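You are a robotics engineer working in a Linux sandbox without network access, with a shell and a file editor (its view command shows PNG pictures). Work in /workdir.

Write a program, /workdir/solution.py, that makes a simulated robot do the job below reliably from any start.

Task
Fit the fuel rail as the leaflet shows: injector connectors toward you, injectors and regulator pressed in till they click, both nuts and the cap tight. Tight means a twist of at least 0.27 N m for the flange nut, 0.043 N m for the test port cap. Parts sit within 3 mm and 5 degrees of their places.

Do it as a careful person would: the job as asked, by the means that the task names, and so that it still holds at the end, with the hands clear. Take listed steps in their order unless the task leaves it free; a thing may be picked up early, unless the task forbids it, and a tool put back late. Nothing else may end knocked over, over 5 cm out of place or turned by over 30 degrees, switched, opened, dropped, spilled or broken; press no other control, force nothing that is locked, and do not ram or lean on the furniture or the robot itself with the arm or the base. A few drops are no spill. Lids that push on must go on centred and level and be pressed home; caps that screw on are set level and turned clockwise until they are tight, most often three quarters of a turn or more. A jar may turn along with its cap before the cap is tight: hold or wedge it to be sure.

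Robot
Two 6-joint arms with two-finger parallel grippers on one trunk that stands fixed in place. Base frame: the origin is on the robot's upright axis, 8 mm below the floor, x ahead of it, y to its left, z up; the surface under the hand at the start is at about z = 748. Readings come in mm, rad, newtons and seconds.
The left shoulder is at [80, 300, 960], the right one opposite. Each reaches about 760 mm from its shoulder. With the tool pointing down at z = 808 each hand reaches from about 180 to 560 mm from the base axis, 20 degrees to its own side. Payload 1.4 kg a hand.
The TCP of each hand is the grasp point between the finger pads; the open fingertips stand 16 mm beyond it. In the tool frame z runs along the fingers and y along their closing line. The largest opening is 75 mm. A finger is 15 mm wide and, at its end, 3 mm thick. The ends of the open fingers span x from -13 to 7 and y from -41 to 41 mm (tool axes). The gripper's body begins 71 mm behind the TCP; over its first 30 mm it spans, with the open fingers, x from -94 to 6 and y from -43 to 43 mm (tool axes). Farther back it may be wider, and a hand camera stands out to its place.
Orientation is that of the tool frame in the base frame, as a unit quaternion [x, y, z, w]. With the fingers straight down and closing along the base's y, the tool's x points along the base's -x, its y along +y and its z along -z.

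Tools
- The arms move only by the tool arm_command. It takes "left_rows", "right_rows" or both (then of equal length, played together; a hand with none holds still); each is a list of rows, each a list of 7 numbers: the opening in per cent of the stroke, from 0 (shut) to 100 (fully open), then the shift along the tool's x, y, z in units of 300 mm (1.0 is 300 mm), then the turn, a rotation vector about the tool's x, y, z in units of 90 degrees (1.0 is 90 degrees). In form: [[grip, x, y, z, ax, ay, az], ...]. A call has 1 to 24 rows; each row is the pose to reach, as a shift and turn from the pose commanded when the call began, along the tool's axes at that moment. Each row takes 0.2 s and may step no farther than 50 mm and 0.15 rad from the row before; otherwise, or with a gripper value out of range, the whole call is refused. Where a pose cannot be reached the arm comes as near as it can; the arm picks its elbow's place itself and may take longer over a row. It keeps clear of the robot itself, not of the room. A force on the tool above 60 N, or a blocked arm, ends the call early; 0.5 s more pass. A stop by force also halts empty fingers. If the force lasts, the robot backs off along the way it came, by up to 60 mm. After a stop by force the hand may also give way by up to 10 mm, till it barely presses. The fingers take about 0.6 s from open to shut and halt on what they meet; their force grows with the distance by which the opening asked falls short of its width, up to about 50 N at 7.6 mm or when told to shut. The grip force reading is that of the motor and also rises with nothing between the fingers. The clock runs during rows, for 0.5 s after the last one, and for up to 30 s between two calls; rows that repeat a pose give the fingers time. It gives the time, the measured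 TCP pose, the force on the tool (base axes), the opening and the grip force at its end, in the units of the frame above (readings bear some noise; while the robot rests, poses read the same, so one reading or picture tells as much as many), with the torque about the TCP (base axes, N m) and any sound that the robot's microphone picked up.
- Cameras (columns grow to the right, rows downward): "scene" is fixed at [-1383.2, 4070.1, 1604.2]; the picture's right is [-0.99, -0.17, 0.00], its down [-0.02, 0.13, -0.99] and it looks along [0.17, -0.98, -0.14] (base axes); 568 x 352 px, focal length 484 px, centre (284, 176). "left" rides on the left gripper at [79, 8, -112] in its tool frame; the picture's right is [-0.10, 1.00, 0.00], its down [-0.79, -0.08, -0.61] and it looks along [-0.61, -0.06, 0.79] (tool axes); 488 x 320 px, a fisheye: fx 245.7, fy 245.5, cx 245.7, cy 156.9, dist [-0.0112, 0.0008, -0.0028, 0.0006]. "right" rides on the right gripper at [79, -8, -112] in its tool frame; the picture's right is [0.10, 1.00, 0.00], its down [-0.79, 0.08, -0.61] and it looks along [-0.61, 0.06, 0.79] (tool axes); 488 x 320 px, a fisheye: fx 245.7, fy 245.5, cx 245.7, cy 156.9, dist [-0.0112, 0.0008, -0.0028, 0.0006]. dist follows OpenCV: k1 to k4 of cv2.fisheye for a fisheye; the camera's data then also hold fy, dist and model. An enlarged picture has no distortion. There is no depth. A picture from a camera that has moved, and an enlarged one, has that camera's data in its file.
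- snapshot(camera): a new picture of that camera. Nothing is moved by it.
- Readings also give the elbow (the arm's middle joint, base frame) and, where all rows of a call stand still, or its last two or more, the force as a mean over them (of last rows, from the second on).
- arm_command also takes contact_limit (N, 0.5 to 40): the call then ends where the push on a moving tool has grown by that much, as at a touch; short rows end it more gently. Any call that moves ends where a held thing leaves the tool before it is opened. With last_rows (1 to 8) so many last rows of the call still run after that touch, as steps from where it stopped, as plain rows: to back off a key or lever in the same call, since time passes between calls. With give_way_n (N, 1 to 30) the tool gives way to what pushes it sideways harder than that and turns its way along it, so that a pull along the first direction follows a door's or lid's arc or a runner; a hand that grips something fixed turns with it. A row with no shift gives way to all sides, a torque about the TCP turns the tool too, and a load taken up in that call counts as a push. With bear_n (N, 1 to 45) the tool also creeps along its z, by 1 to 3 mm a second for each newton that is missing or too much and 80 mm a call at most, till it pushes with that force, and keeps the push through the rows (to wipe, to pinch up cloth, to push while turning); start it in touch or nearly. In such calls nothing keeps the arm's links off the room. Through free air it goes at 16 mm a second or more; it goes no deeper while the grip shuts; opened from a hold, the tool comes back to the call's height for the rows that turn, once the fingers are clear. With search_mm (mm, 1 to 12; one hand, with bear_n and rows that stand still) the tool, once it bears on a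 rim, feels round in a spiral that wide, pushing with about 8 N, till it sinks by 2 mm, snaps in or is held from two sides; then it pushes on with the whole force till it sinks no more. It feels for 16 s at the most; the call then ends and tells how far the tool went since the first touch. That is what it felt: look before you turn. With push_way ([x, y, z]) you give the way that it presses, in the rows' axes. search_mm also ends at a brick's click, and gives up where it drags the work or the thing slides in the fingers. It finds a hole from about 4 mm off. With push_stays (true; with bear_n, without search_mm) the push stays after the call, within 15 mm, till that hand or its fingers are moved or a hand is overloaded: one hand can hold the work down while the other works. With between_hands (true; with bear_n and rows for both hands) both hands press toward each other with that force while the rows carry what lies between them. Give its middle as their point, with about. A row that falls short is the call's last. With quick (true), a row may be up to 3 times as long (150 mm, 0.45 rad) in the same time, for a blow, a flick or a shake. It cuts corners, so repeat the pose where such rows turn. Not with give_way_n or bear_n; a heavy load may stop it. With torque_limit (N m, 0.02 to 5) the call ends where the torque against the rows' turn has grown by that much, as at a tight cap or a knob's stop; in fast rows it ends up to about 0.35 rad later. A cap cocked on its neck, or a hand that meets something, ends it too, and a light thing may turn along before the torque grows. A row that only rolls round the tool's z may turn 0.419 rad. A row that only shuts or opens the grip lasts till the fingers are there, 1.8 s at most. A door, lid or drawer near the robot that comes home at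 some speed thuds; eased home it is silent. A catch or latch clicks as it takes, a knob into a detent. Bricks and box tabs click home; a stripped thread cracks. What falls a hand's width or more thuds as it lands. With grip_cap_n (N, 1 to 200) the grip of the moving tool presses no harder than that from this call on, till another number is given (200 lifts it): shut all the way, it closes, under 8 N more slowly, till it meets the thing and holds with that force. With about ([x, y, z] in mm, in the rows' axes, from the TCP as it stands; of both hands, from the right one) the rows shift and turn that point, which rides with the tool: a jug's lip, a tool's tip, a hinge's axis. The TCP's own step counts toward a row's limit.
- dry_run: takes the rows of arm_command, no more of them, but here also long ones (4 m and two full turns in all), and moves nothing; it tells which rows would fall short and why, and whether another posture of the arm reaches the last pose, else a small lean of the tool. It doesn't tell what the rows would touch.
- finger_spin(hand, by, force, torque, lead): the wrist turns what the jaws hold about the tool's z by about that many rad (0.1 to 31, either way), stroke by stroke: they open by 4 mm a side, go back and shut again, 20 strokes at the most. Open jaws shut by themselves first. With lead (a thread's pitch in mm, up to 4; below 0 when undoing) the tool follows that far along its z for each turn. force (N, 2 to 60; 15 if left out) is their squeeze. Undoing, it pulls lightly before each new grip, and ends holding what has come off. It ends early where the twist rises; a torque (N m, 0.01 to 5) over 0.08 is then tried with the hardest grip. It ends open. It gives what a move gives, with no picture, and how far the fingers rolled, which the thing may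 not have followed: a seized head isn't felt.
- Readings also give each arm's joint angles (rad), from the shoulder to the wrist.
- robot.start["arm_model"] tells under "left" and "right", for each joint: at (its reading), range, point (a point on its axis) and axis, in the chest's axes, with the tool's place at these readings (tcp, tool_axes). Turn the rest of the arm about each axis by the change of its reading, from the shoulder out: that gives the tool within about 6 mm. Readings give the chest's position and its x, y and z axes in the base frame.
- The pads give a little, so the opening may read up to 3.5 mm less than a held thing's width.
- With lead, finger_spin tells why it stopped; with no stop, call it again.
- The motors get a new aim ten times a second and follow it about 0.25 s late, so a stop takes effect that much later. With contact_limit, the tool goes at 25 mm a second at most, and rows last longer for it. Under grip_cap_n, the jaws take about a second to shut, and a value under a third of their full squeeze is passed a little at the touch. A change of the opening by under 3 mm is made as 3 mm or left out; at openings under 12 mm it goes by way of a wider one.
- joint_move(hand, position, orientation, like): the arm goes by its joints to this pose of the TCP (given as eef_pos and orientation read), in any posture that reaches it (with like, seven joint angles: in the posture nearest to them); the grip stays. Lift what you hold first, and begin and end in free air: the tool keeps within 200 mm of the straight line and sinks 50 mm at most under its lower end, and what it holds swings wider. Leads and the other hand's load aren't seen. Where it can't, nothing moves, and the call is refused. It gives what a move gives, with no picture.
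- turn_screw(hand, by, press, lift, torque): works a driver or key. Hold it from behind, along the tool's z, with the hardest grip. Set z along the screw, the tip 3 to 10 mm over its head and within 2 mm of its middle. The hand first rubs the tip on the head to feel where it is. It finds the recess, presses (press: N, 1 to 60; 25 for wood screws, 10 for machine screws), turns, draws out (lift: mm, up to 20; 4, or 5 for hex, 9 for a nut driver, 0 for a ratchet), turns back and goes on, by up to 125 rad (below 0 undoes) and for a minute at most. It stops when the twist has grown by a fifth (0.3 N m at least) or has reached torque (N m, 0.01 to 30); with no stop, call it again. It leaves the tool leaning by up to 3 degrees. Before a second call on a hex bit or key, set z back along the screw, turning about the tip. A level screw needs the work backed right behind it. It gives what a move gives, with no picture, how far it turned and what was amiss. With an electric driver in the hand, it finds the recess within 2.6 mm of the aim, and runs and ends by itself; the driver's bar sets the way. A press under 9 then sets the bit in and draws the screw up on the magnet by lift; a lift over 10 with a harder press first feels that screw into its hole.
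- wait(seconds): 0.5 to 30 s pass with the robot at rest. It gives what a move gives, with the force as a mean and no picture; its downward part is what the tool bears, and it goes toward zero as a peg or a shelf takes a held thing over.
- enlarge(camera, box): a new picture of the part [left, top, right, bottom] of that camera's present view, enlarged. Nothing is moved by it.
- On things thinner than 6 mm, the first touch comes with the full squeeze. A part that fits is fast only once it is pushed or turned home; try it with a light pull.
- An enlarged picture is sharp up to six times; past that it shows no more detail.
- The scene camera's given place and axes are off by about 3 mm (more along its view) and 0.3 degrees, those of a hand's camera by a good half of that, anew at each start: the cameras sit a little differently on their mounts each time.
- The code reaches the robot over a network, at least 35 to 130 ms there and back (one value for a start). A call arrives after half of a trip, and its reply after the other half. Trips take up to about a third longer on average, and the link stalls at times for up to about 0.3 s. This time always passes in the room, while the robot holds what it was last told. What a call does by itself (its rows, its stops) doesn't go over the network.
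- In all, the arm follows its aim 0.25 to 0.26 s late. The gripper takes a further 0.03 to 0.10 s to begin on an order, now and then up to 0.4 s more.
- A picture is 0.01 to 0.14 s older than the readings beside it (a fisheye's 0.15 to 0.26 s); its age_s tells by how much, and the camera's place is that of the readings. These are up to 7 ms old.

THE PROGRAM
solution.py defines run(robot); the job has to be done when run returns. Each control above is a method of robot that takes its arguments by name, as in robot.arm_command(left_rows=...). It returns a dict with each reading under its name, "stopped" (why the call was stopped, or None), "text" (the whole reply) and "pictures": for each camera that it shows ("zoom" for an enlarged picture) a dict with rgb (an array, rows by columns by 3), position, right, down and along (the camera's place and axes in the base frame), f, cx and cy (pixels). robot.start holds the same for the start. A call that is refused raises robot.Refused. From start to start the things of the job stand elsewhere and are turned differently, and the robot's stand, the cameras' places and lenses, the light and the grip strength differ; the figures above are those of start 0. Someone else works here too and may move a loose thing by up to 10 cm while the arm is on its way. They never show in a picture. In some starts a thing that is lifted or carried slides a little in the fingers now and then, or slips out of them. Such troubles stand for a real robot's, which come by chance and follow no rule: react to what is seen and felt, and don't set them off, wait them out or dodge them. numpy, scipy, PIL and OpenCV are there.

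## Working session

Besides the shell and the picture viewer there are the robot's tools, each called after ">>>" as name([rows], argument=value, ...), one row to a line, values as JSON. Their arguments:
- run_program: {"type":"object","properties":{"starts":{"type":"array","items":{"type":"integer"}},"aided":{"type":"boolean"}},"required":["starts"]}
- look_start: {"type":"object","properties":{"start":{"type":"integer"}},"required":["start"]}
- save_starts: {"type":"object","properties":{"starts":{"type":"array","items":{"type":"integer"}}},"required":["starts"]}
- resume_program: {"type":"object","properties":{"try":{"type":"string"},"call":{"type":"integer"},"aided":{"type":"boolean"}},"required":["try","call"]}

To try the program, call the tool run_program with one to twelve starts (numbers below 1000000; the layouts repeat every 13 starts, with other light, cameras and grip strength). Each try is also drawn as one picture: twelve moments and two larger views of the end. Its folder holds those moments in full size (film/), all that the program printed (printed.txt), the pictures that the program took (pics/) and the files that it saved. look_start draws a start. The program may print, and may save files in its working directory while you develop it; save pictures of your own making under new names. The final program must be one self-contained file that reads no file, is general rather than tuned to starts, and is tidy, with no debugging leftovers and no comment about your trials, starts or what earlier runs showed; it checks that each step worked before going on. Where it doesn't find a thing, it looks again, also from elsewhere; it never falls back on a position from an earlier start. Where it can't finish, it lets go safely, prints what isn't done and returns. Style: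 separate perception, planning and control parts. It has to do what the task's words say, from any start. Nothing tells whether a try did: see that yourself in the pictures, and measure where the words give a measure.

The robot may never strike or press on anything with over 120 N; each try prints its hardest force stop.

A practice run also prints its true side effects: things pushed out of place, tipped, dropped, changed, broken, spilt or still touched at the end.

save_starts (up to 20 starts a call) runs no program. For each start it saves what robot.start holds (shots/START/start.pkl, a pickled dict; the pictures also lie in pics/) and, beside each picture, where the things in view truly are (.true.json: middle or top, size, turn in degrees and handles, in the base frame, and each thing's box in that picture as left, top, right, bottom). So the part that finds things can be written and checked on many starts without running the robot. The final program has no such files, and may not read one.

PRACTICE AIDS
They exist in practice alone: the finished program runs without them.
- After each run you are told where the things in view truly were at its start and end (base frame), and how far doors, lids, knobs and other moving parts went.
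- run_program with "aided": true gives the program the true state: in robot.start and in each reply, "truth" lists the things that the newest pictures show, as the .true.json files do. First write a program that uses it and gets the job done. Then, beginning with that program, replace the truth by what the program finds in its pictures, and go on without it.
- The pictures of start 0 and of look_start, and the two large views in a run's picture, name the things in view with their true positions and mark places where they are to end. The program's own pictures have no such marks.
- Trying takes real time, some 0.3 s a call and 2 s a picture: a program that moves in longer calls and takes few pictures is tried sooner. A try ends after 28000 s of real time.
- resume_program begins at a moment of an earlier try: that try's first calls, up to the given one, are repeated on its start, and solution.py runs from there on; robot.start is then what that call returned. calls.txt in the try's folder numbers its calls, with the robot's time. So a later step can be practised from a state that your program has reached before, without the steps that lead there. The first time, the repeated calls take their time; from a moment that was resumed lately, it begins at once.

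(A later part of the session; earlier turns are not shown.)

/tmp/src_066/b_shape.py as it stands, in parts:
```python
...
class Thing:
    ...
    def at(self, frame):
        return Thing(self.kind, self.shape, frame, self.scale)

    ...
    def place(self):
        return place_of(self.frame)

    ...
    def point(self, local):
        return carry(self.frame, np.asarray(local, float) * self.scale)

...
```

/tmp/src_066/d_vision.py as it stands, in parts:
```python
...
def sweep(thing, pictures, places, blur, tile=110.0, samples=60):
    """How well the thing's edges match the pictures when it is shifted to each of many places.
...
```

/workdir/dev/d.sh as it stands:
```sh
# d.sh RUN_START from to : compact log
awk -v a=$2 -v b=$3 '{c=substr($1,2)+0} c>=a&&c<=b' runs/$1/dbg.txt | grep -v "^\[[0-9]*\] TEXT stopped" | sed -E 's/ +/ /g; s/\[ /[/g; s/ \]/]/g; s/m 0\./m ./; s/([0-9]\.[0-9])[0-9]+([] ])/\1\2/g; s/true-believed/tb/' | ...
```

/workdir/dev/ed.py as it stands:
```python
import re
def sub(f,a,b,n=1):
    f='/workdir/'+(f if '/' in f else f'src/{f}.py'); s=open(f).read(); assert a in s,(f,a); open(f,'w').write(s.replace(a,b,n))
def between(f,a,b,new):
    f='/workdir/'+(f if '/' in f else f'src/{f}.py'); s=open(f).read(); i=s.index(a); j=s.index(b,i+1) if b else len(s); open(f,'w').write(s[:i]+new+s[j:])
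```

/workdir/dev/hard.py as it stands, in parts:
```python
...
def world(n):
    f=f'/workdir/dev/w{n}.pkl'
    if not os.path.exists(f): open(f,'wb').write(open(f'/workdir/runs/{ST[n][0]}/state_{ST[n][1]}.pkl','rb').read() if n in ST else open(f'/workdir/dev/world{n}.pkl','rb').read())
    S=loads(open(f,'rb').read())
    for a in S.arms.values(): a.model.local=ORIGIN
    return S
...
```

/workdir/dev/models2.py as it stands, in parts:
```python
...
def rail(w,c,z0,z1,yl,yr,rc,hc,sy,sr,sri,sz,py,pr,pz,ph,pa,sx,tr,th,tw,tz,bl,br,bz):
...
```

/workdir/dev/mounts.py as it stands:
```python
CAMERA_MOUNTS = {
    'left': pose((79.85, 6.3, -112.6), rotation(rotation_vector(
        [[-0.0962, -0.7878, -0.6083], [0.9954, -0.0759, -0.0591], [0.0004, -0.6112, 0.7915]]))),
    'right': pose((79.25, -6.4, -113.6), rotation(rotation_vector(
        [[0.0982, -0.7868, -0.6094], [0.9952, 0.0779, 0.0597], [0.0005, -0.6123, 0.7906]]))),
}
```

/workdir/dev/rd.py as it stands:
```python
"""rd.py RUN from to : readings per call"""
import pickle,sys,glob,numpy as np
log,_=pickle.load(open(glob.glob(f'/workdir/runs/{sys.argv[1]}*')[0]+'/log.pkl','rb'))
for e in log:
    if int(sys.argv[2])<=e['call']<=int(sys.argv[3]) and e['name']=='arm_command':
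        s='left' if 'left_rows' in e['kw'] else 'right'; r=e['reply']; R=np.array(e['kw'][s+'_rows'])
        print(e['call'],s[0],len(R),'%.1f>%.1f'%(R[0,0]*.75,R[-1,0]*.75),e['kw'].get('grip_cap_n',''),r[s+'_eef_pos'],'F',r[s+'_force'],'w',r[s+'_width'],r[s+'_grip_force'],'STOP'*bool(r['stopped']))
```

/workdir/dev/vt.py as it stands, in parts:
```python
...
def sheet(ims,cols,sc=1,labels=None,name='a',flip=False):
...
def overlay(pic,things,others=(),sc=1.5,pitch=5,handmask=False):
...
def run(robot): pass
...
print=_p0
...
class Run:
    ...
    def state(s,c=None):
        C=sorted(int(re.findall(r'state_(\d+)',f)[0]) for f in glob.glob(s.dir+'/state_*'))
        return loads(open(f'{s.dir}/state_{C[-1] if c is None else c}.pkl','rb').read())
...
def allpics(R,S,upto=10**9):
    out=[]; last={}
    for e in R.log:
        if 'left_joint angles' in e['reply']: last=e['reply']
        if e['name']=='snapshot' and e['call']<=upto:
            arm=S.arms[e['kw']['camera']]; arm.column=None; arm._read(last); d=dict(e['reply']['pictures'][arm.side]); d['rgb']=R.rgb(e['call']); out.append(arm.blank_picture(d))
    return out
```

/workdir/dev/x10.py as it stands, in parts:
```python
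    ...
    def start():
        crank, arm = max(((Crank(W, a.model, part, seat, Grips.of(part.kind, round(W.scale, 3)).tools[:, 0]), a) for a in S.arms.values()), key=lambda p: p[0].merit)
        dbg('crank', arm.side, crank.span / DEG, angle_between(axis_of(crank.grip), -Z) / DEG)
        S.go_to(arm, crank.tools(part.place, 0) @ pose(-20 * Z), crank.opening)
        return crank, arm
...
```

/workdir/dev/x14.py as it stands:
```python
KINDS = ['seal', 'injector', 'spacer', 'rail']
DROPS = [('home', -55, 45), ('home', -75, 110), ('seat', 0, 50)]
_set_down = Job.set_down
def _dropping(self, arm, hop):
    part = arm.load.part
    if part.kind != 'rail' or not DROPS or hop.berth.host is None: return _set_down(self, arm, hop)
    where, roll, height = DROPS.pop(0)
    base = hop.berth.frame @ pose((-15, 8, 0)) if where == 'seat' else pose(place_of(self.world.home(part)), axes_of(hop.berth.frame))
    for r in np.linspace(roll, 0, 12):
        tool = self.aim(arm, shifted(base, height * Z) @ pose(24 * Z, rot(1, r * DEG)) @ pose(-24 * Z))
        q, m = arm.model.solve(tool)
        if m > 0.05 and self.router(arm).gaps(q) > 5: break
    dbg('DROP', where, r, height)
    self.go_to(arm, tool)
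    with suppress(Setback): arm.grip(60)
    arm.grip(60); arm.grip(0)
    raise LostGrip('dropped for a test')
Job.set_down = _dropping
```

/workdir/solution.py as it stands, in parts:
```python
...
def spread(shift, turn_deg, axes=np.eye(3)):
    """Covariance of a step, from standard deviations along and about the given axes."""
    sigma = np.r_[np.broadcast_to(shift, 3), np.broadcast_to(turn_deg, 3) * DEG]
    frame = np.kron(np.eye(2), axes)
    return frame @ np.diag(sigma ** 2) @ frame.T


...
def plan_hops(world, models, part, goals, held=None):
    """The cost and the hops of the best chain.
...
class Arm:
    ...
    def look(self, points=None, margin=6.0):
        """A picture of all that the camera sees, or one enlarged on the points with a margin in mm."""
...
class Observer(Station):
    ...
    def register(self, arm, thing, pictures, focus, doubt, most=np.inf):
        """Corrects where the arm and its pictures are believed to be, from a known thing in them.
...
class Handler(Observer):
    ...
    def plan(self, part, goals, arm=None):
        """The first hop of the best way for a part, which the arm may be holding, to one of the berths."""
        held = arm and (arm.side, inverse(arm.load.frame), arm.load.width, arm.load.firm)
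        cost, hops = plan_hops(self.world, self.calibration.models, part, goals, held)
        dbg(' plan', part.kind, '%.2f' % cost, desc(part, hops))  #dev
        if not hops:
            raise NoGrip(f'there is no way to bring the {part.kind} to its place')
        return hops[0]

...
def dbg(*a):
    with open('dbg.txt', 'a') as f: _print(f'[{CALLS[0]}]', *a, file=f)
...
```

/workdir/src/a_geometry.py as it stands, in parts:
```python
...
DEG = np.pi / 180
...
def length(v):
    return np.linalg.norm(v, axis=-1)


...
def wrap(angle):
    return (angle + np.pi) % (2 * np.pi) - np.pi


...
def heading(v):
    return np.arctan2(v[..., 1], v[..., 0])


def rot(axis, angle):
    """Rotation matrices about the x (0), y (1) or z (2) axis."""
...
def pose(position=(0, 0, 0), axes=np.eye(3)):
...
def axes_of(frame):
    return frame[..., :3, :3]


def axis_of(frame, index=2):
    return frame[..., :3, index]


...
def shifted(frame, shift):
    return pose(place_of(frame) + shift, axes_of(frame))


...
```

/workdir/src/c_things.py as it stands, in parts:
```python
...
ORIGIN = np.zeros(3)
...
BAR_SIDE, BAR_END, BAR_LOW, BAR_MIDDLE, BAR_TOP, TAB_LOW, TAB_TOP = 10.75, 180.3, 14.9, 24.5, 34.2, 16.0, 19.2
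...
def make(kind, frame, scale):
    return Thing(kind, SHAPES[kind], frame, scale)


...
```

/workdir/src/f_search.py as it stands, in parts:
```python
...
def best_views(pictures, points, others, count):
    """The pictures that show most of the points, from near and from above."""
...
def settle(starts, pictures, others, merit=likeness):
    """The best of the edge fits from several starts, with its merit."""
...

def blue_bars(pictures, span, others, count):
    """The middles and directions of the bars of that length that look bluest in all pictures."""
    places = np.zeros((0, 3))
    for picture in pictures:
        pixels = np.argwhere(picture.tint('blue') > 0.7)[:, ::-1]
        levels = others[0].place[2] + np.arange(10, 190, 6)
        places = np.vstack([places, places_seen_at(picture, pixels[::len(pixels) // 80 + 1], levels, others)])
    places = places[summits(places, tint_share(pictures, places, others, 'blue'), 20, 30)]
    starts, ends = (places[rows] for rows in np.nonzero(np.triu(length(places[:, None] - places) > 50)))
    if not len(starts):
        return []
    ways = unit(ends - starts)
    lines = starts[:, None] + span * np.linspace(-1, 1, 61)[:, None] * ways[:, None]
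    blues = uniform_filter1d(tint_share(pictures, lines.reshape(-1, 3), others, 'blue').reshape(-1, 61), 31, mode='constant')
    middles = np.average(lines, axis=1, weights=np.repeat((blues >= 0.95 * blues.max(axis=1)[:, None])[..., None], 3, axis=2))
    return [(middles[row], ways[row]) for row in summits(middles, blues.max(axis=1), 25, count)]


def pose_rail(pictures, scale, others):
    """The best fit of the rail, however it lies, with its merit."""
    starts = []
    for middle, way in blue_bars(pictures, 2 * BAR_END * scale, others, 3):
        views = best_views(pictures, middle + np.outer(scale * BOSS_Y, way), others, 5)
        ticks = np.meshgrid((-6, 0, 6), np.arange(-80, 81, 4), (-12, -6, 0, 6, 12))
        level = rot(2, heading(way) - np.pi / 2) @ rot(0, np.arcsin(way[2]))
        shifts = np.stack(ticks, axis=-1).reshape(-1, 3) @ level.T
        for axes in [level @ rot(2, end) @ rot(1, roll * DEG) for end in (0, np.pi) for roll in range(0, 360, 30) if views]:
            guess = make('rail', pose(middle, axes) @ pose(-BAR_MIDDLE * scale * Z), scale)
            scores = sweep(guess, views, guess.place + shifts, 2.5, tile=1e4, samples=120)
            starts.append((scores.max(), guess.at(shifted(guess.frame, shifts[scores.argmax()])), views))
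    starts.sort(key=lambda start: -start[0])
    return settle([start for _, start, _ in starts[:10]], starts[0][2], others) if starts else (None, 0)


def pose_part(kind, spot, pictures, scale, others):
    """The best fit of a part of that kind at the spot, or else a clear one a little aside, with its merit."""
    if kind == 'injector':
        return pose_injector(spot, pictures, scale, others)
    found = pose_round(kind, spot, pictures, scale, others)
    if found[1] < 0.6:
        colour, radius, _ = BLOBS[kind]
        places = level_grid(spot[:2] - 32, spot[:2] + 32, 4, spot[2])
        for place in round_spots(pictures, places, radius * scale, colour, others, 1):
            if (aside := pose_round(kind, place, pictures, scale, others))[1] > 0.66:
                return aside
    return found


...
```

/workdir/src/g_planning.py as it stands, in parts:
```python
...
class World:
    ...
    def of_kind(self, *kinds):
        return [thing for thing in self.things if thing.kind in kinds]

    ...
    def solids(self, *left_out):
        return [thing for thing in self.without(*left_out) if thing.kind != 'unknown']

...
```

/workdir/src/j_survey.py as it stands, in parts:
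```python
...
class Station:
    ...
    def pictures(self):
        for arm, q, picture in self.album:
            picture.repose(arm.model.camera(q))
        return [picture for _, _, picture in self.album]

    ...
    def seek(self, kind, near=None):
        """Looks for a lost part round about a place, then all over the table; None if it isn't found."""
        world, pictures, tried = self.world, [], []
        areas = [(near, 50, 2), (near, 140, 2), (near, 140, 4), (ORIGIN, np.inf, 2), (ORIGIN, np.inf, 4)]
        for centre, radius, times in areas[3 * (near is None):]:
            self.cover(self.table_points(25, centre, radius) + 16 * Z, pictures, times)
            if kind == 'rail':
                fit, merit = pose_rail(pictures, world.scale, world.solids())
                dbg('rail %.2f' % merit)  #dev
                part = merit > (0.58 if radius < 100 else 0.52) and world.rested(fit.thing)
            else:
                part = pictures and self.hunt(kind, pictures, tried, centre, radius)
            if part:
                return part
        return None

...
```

```bash
cd /workdir && cat > /tmp/e6.py <<'EOF'
exec(open('/workdir/dev/ed.py').read())
sub('f_search','''def blue_bars(pictures, span, others, count):
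    """The middles and directions of the bars of that length that look bluest in all pictures."""''','''def blue_bars(pictures, span, levels, others, count):
    """The middles and directions of the bars of that length, within the levels, that look bluest in all pictures."""''')
sub('f_search','''        levels = others[0].place[2] + np.arange(10, 190, 6)
''','')
between('f_search','def pose_rail(','def pose_part(','''def pose_rail(pictures, table, scale, others):
    """The best fit of the rail, however it lies on the table or on other things, with its merit."""
    found, span = [(None, 0)], 2 * BAR_END * scale
    ticks = np.stack(np.meshgrid((-6, 0, 6), np.arange(-120, 121, 4), (-12, -6, 0, 6, 12)), axis=-1).reshape(-1, 3)
    for middle, way in (blue_bars(pictures, span, [table + 20 * scale], others, 1)
                        + blue_bars(pictures, span, table + np.arange(10, 190, 6), others, 2)):
        views = best_views(pictures, middle + np.outer(np.linspace(-span, span, 12) / 2, way), others, 4)
        level, starts = rot(2, heading(way) - np.pi / 2) @ rot(0, np.arcsin(way[2])), []
        if views and found[-1][1] < 0.64:
            for axes in [level @ rot(2, end) @ rot(1, roll * DEG) for end in (0, np.pi) for roll in range(0, 360, 30)]:
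                guess = make('rail', pose(middle, axes) @ pose(-BAR_MIDDLE * scale * Z), scale)
                scores = sweep(guess, views, guess.place + ticks @ level.T, 2.5, tile=1e4, samples=160)
                starts.append((scores.max(), guess.at(shifted(guess.frame, level @ ticks[scores.argmax()]))))
            starts.sort(key=lambda start: -start[0])
            found.append(settle([start for _, start in starts[:10]], views, others))
    return max(found, key=lambda pair: pair[1])


''')
sub('j_survey','pose_rail(pictures, world.scale','pose_rail(pictures, world.table, world.scale')
EOF
python3 /tmp/e6.py; cat > /tmp/t1.py <<'EOF'
exec(open('/workdir/dev/vt.py').read())
ims=[];lab=[]
def test(run,state,sets):
    R=Run(run+'/'); S=Run(state[0]+'/').state(state[1]); w=S.world; rail=w.of_kind('rail')[0]
    for a in S.arms.values(): a.model.local=ORIGIN
    calls=[e['call'] for e in R.log if e['name']=='snapshot']; P=dict(zip(calls,allpics(R,S)))
    for lo,hi in sets:
        t=time.process_time(); pics=[P[c] for c in calls if lo<=c<=hi]
        fit,m=pose_rail(pics,w.table,w.scale,w.solids(rail))
        if fit is None: print(run,hi,'none'); continue
        f=fit.thing.frame; up=axes_of(f)[2]
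        print(run,hi,len(pics),'m %.2f n %d'%(m,fit.count),(fit.thing.point((0,0,24.5))-w.table*Z).round(),'yaw %.0f pitch %.0f roll %.0f'%(heading(axis_of(f,1))/DEG-180,np.arcsin(up[1])/DEG,np.arctan2(up[0],up[2])/DEG),'%.1fs'%(time.process_time()-t), '' if lo else 'off %.1f'%length(fit.thing.middle-rail.middle))
        if lo:
          for p in pics[:2]: ims.append(overlay(p,[fit.thing],w.solids(rail),1)); lab.append(f'{run[:3]} {hi}')
if sys.argv[1]=='a':
    s=('066_start146',629)
    test('066_start146',s,[(645,648)]); test('067_start146',s,[(645,648)]); test('069_start146',s,[(646,650),(646,660),(646,671),(695,698)])
    sheet(ims,4,.55,lab,flip=True)
else:
    for n in (143,144,145,147,148,149,150,151):
        c=min(int(re.findall(r'state_(\d+)',f)[0]) for f in glob.glob(f'runs/066_start{n}/state_*')); test(f'066_start{n}',(f'066_start{n}',c),[(0,c)])
EOF
(python3 /tmp/t1.py a > /tmp/o1 2>&1 & python3 /tmp/t1.py b > /tmp/o2 2>&1; wait); cat /tmp/o1 /tmp/o2
```

```text
066_start146 648 2 m 0.72 n 695 [357. -54.  17.] yaw -84 pitch 0 roll -153 3.5s 
067_start146 648 2 m 0.67 n 604 [348. -73.   7.] yaw -88 pitch 1 roll 92 3.1s 
069_start146 650 2 m 0.60 n 942 [390. -88.  17.] yaw -93 pitch 1 roll 1 7.3s 
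069_start146 660 6 m 0.62 n 1720 [390. -89.  19.] yaw -93 pitch 1 roll 0 16.8s 
069_start146 671 11 m 0.55 n 1783 [390. -88.  18.] yaw -93 pitch 1 roll 1 18.6s 
069_start146 698 2 m 0.73 n 632 [364. -70.  17.] yaw -88 pitch 1 roll -152 3.4s 
066_start143 137 27 m 0.60 n 1610 [390. -62.  22.] yaw -85 pitch 0 roll 0 27.8s off 1.9
066_start144 219 43 m 0.67 n 1314 [ 292. -227.   22.] yaw -79 pitch 0 roll -1 17.7s off 1.4
066_start145 133 28 m 0.65 n 1293 [351.  97.  16.] yaw -91 pitch 0 roll 1 26.7s off 3.4
066_start147 141 28 m 0.69 n 1565 [385. -36.  21.] yaw -91 pitch -0 roll -0 15.3s off 1.9
066_start148 138 27 m 0.70 n 1365 [480. -32.  18.] yaw -269 pitch -0 roll 1 14.3s off 1.4
066_start149 129 25 m 0.67 n 1501 [326. -82.  20.] yaw -95 pitch 0 roll 1 12.9s off 2.2
066_start150 128 28 m 0.64 n 1492 [399. -30.  18.] yaw -80 pitch 0 roll 1 30.9s off 3.0
066_start151 187 37 m 0.63 n 1440 [ 352. -131.   19.] yaw -99 pitch 0 roll 1 22.7s off 2.7
```

View /workdir/pics/a.png

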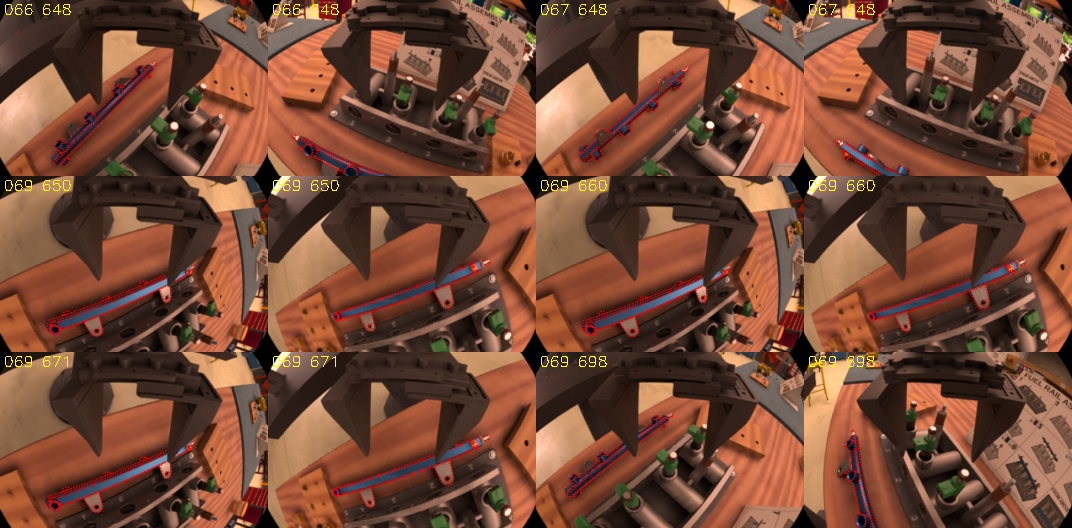

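```bash
cd /workdir && cp -r src /tmp/src_069; for x in "061_start118 922 940" "062_start133 738 760" "064_start134 904 925"; do echo "== $x"; W=125 bash dev/d.sh $x | grep -v "patch\|room\|wider\|see manifold\|at grip\|see parts" | head -12; done; sed -n 77,118p src/c_things.py
```

```text
== 061_start118 922 940
[922] at -3.5 [0.0 0.1 -4.7] [-0.1 -0.1 0.0] [0.3 -0.3 1.3]
[927] SETBACK the right arm was stopped: stopped in row 6 (right hand): the held thing left the tool; the commanded pose is n
[937] round [0.2 0.1 0.1 0.1 0.0 0.0 0.0 0.0 0.0]
[939] inspect nut [465.8 -167.0 888.9] right merit 0.8 match 0.8 shown 0.6 117
== 062_start133 738 760
[740] at 6 [-1.1 -1.1 3.3] [-0.2 0.1 -0.0] [2.4 1.7 0.7]
[742] see held nut m .77 n 327 [0.0 -0.1 -0.0] [0.0 0.5 0.5]
[742] sight [-1.5 -1.2 3.1] None
[743] at 4 [1.0 0.6 7.9] [0.3 -0.5 -0.0] [-4.9 -3.5 -1.5]
[744] SETBACK the right arm was stopped: stopped in row 8 (right hand): the held thing left the tool; the commanded pose is n
[745] plan nut 1.5 R(34/0>34/0)
[747] SETBACK the right arm was stopped: stopped in row 9 (right hand): the force on the tool passed its limit at 60 N (the r
[748] plan nut 1.7 R(34/0>34/0)
[753] at 6 [0.2 -2.4 -2.2] [-1.4 0.1 0.8] [17.3 14.4 -41.7]
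[755] see held nut m .33 n 191 [0.1 0.3 2.8] [0.1 -0.0 -0.1]
[755] round [0.0]
[755] in hand anew 0.25
== 064_start134 904 925
[906] see nut m .70 n 219 [-0. 0.0 -0.1] [-0.0 0.0 10.5]
[910] SETBACK the left arm was stopped: stopped in row 2 (left hand): the held thing left the tool; the commanded pose is now
[914] see nut m .79 n 215 [2.3 1.1 0.2] [0.2 -0.5 0.1]
[916] see rail m .77 n 784 [1.2 -0.8 0.2] [-0.0 -0.2 0.1]
[916] crank left 112.5 45.0
[920] see nut m .71 n 219 [0.0 -0.0 1.1] [0. 0.0 -9.2]
[924] stroke h 5.3 T 0.1 14.9 [-1.0 0.8 -0.6] None
def ring_shape(radius, height, bore, bevel):
    shape = Shape()
    shape.lathe(ORIGIN, Z, [(bore, 1.3, 'o'), (bore + 1.3, 0, 'o'), (radius - bevel, 0, ''), (radius, bevel, 'o|'),
                            (radius, height - bevel, 'o'), (radius - bevel, height, 'o'),
                            (bore + 1.3, height, 'o'), (bore, height - 1.3, 'o'), (bore, 1.3, '')])
    shape.rod(ORIGIN, Z, radius, 0, height)
    return shape


def cap_shape():
    shape = Shape()
    shape.lathe(ORIGIN, Z, [(0, 0, ''), (7.2, 0, 'o|'), (7.2, 10.7, 'o|'), (7.2, 15.9, 'o'), (3.5, 16.7, ''),
                            (0, CAP_HEIGHT, '')])
    shape.rod(ORIGIN, Z, 7.2, 0, CAP_HEIGHT)
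    return shape


def nut_shape():
    """Its flats face along y and at every 60 degrees from there."""
    shape = Shape()
    shape.lathe(ORIGIN, Z, [(4.6, 0, ''), (9.3, 0, 'o'), (9.3, 1.6, 'o'), (7, 2.5, ''), (4.6, 2.5, '')])
    shape.circle(NUT_HEIGHT * Z, Z, 4.6)
    corners = np.array([(8.1 * np.cos(k), 8.1 * np.sin(k), 0) for k in np.arange(6) * np.pi / 3])
    shape.hull(np.vstack([corners + 1.6 * Z, corners + NUT_HEIGHT * Z]))
    shape.loop(corners + NUT_HEIGHT * Z)
    for corner in corners:
        shape.line(corner + 2.5 * Z, corner + NUT_HEIGHT * Z)
    shape.rod(ORIGIN, Z, 9.3, 0, 1.6)
    shape.rod(ORIGIN, Z, 7, 1.6, NUT_HEIGHT)
    return shape


def regulator_shape():
    shape = Shape()
    shape.lathe(ORIGIN, Z, [(0, 0, ''), (4.5, 0, 'o|'), (6.4, 3.2, '|'), (6.4, SPIGOT, 'o'), (10.6, SPIGOT, '|'),
                            (17.2, 16.2, 'o|'), (17.2, 25.8, 'o'), (19.8, 25.8, 'o|'), (19.8, 29.1, 'o'),
                            (17.1, 29.1, 'o|'), (17.1, 39.8, '|'), (13.9, 44.2, 'o'), (2.3, 44.2, '|'),
                            (2.3, 53.1, ''), (3.1, 53.1, '|'), (2.1, 57.2, 'o'), (0, 57.2, '')])
    for radius, low, high in ((6.4, 0, SPIGOT), (13, SPIGOT, 44.2), (17.2, 16, 40.5), (19.8, 25.8, 29.1),
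                              (3, 44.2, 57.2)):
        shape.rod(ORIGIN, Z, radius, low, high)
    return shape
```

```bash
cd /workdir && grep -H UNDONE runs/06[0-46]_*/dbg.txt | grep -v "\[\]" | cut -c6-110; W=140 bash dev/d.sh 062_start133 728 775 | grep -v "patch\|room\|wider\|at grip\|see parts" | head -40; python3 dev/rd.py 062_start133 740 747 | cut -c1-170
```

```text
060_start110/dbg.txt:[534] UNDONE ['4 seal', '4 injector', '2 spacer', '1 rail', '2 nut', '1 cap', '1 reg
061_start125/dbg.txt:[479] UNDONE ['3 injector', '2 spacer', '1 rail', '2 nut', '1 cap', '1 regulator']
062_start133/dbg.txt:[2198] UNDONE ['1 nut', '1 cap', '1 regulator']
063_start133/dbg.txt:[1202] UNDONE ['1 cap', '1 regulator']
064_start141/dbg.txt:[810] UNDONE ['2 seal', '4 injector', '2 spacer', '1 rail', '2 nut', '1 cap', '1 reg
066_start146/dbg.txt:[823] UNDONE ['1 rail', '2 nut', '1 cap', '1 regulator']
[732] gripped 15.9 13.0 [1.9 -0.9 0.0] [2.7 -1.7 -0.0]
[734] see held nut m .85 n 200 [0.6 0.9 0.7] [0.4 0.1 3.6]
[737] see manifold m .75 n 291 [1.7 0.7 0.3] [0. -0.1 -0.1]
[739] see manifold m .75 n 514 [-0.2 -0.0 -0.4] [-0.0 0.2 0.1]
[740] at 6 [-1.1 -1.1 3.3] [-0.2 0.1 -0.0] [2.4 1.7 0.7]
[741] see manifold m .72 n 60 [0.3 -0.0 0.1] [0.0 -0.0 -0.0]
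[742] see manifold m .67 n 310 [0.0 0.2 -0.4] [-0.0 0.1 0.0]
[742] see held nut m .77 n 327 [0.0 -0.1 -0.0] [0.0 0.5 0.5]
[742] sight [-1.5 -1.2 3.1] None
[743] at 4 [1.0 0.6 7.9] [0.3 -0.5 -0.0] [-4.9 -3.5 -1.5]
[744] SETBACK the right arm was stopped: stopped in row 8 (right hand): the held thing left the tool; the commanded pose is now the measured
[745] plan nut 1.5 R(34/0>34/0)
[747] SETBACK the right arm was stopped: stopped in row 9 (right hand): the force on the tool passed its limit at 60 N (the readings are fro
[748] plan nut 1.7 R(34/0>34/0)
[750] see manifold m .69 n 446 [2.9 1.3 10.3] [0.4 -1.1 -0.2]
[752] see manifold m .79 n 547 [-0.8 -0.4 -0.2] [-0.0 0.0 0.0]
[753] at 6 [0.2 -2.4 -2.2] [-1.4 0.1 0.8] [17.3 14.4 -41.7]
[754] see manifold m .72 n 79 [1.2 0.8 1.6] [0.3 -0.7 -0.5]
[755] see manifold m .72 n 322 [0.1 0.2 -0.1] [0.0 0.0 -0.1]
[755] see held nut m .33 n 191 [0.1 0.3 2.8] [0.1 -0.0 -0.1]
[755] round [0.0]
[755] in hand anew 0.25
[755] SETBACK the nut is not in the hand as it was taken 
[758] plan nut 2.4 R(34/0>34/0)
[759] SETBACK the right arm was stopped: stopped in row 7 (right hand): the force on the tool passed its limit at 60 N (the readings are fro
[761] plan nut 2.9 R(34/0>34/0)up332,84 L(29/0>29/0)
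[762] SETBACK the right arm was stopped: stopped in row 6 (right hand): the force on the tool passed its limit at 60 N (the readings are fro
[766] see nut m .37 n 90 [-1.8 -4.1 -2.] [-0.3 -0.0 -0.1]
[769] round [0.0]
[769] inspect nut [518.1 12.3 746.7] right merit 0.1 match 0.5 shown 0.2 48
[771] round [0.0]
[771] inspect nut [518.1 12.3 746.7] right merit 0.0 match 0.5 shown 0.0 49
740 r 5 0.0>0.0  [528.0, -2.9, 904.6] F [2.4, 1.7, 0.7] w 15.9 32.8 
743 r 5 0.0>0.0  [528.4, 1.4, 909.5] F [-4.9, -3.5, -1.5] w 15.9 32.6 
744 r 8 0.0>0.0  [528.4, -0.3, 896.9] F [7.1, 3.0, 4.0] w 7.2 46.0 STOP
745 r 7 0.0>0.0  [529.9, -1.9, 900.9] F [-9.9, -1.5, -23.4] w 7.2 45.6 
746 l 19 75.0>75.0  [304.3, 419.7, 1039.6] F [4.0, 1.1, 1.8] w 75.0 0.1 
747 r 18 0.0>0.0  [528.6, 0.0, 900.6] F [-7.4, -1.3, -14.4] w 7.2 46.8 STOP
```

```bash
cd /workdir
cat dev/build.py; python3 dev/build.py final; python3 -m pyflakes solution.py 2>&1 | head; grep -n -i -E "dbg|#dev|note\(|truly|truth|open\(|pickle|start [0-9]|trial run|earlier run" solution.py | head; awk 'length>130' solution.py | wc -l; awk '{print length}' solution.py | sort -n | tail -1
python3 - <<'EOF'
import ast,re,collections
s=open('/workdir/solution.py').read(); t=ast.parse(s)
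names=[n.name for n in ast.walk(t) if isinstance(n,(ast.FunctionDef,ast.ClassDef))]
for n in t.body:
    if isinstance(n,ast.Assign):
        names+=[x.id for tg in n.targets for x in ast.walk(tg) if isinstance(x,ast.Name)]
    if isinstance(n,(ast.Import,ast.ImportFrom)): names+=[a.asname or a.name for a in n.names]
c=collections.Counter(re.findall(r'\w+',s)); print('unused',[n for n in set(names) if c[n]<2])
for f in ast.walk(t):
    if isinstance(f,ast.FunctionDef):
        st={x.id for x in ast.walk(f) if isinstance(x,ast.Name) and isinstance(x.ctx,ast.Store)}|{a.arg for a in f.args.args}
        ld={x.id for x in ast.walk(f) if isinstance(x,ast.Name) and isinstance(x.ctx,ast.Load)}
        u=[n for n in st-ld if n not in('_','self')]
        if u: print(f.name,u)
EOF
grep -n -B1 -A1 "^# ====" solution.py | grep -v "====\|^--\|-$"; sed -n 1,6p solution.py
```

```text
"""build.py [final] [exp=dev/x.py] [state=RUN:CALL,RUN:CALL...]"""
import sys,glob,re,base64,zlib,pickle
a=dict((x.split('=')+[1])[:2] for x in sys.argv[1:])
parts=[open(f).read().strip('\n') for f in sorted(glob.glob('/workdir/src/[a-z]_*.py'))]
s='\n\n\n'.join(parts)+'\n'
if 'final' in a:
    s=''.join(l for l in s.splitlines(True) if not l.rstrip().endswith('#dev'))
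else:
    if '\ndef run(' not in s: s+='def run(robot): pass\n'
    s+=open('/workdir/dev/wrap.py').read()
    if 'exp' in a: s+=''.join(open(f).read() for f in a['exp'].split(','))
    for st in a.get('state','').split(',') if 'state' in a else []:
        r,c=st.split(':'); f=glob.glob(f'/workdir/runs/{r}*/state_{c}.pkl')[0]; b=open(f,'rb').read()
        s+=f'\nSTATES.append(({c},{base64.b64encode(zlib.compress(b))!r}))\n'
compile(s,'solution.py','exec'); open('/workdir/solution.py','w').write(s); print(len(s.splitlines()),'lines')
3803 lines
python3.13: No module named pyflakes
1056:    """Where one arm's fingers and camera truly are for given joint readings.
1
132
unused ['wrap']
plan_view ['row']
plan ['cost']
23-# Geometry
237-# Shapes
773-# Perception
1539-# Planning
2367-# Control
2628-# The job
"""Fits a fuel rail to its manifold with two arms and their hand cameras.

The file has five parts: geometry, shapes of the things, perception, planning
and control, and the job itself.  Lengths are in mm, angles in rad unless named
otherwise, and a pose is a 4 x 4 matrix.
"""
```

```bash
cd /workdir && grep -n -A3 "^def wrap" src/a_geometry.py; grep -c "wrap(" dev/*.py | grep -v ":0" | tr '\n' ' '; grep -n "row" src/g_planning.py | tail -5; awk 'length>130' solution.py; sed -n '/^def plan_view/,$p' src/g_planning.py | tail -14
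```

```text
44:def wrap(angle):
45-    return (angle + np.pi) % (2 * np.pi) - np.pi
46-
47-
dev/x10.py:1 226:    rows = np.flatnonzero((margin > 2 * JOINT_MARGIN) & (np.abs(q[:, 0]) < 1.3))
227:    if not len(rows):
229:    cameras, q = cameras[rows], q[rows]
232:    for eye, row in zip(eyes, seen):
235:                row &= thing.first_hit(eye, unit(points - eye)) > length(points - eye) - 1
            self.register(arm, self.world.manifold, [arm.look(spot[None], margin) for margin in (30, 85)], spot, spread(1, 0.25), 4)
    merit = 2 * shown - travel_length(start, q) / 2500 - length(target - place_of(cameras)) / 900
    merit = merit - steepness * sight[:, 2]
    if len(earlier):
        earlier = np.array(earlier)
        parallax = angle_between(sight[:, None], target - place_of(earlier)).min(axis=1)
        twist = angle_between(axis_of(cameras, 0)[:, None], axis_of(earlier, 0)).min(axis=1)
        merit = merit + 1.5 * np.minimum(parallax, 0.7) + 0.3 * np.minimum(twist, 0.7)
    order = np.argsort(-merit)
    order = order[shown[order] > 0.25]
    for chunk in np.array_split(order, len(order) // 60 + 1):
        free = chunk[router.gaps(q[chunk]) > 18] if len(chunk) else chunk
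        if len(free):
            return q[free[0]], merit[free[0]]
    return None
```

```bash
cd /workdir && cat > /tmp/e7.py <<'EOF'
exec(open('/workdir/dev/ed.py').read())
sub('a_geometry','''def wrap(angle):
    return (angle + np.pi) % (2 * np.pi) - np.pi


''','')
sub('a_geometry','''The file has five parts: geometry, shapes of the things, perception, planning
and control, and the job itself.''','''The file has six parts: geometry, shapes of the things, perception, planning,
control, and the job itself.''')
sub('k_handling','''            self.register(arm, self.world.manifold, [arm.look(spot[None], margin) for margin in (30, 85)], spot, spread(1, 0.25), 4)
''','''            pictures = [arm.look(spot[None], margin) for margin in (30, 85)]
            self.register(arm, self.world.manifold, pictures, spot, spread(1, 0.25), 4)
''')
sub('k_handling','''        cost, hops = plan_hops(self.world, self.calibration.models, part, goals, held)
        dbg(' plan', part.kind, '%.2f' % cost,''','''        _, hops = plan_hops(self.world, self.calibration.models, part, goals, held)
        dbg(' plan', part.kind, '%.2f' % _,''')
EOF
python3 /tmp/e7.py; python3 dev/build.py final; sed -n '/    def hand_over/,/    def misfit/p' solution.py; python3 -c "import solution"; cp solution.py /tmp/final_070.py
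```

```text
3800 lines
    def hand_over(self, giver, seat):
        """Passes the rail to the other hand, in free air."""
        taker, rail = self.other(giver), giver.load.part
        meeting, home = Handover(self.world, giver.model, taker.model, rail, giver.load.frame, seat), self.world.home(rail)
        if meeting.merit < 0:
            raise NoGrip('the rail cannot be passed from hand to hand')
        self.go_to(giver, meeting.tool)
        take = (meeting.grip, meeting.width + 20)
        try:
            rail.frame = giver.held.frame
            if not self.grasp(rail, Hop(taker.side, meeting.width, True, take, (None, None), None)):
                raise Setback('the other hand cannot get at the rail')
            self.let_go(giver, giver.load.width + 20)
        except Setback:
            self.free_hand(giver if taker.load else taker)
            raise
        finally:
            rail.frame = home
        self.park(giver)
        self.inspect_load(taker)

    def pick_up(self, rail):
        """Lifts the rail by whichever face a hand can get at, and returns that arm."""
        hop = plan_lift(self.world, self.calibration.models, rail)
        if not (arm := hop and self.grasp(rail, hop)):
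            raise NoGrip('no hand can take the rail as it lies')
        arm.glide(shifted(arm.tool, LIFT * Z), pace=5)
        self.inspect_load(arm)
        return arm

    def fit_rail(self, part, seat):
        """A rail that has fallen over, or sits badly in the hand, is first passed to the other hand."""
        if seat.holds(part):
            high_end = np.sign(axis_of(part.frame, 1)[2]) * PITCH
            return self.tamp(part, part.point((0, high_end, BAR_TOP)), 0, PUSHES[2:5])
        try:
            arm, hop = self.deliver(part, seat)
        except NoGrip:
            self.hand_over(self.holder() or self.pick_up(part), seat)
            arm, hop = self.deliver(part, seat)
        self.lower(arm, seat, 0)
        self.bear_down(arm, np.array(PAD_MIDDLE), PUSHES[:3])
        self.let_go(arm, hop.put_opening)
        return arm

    def misfit(self, arm, part, seat):
```

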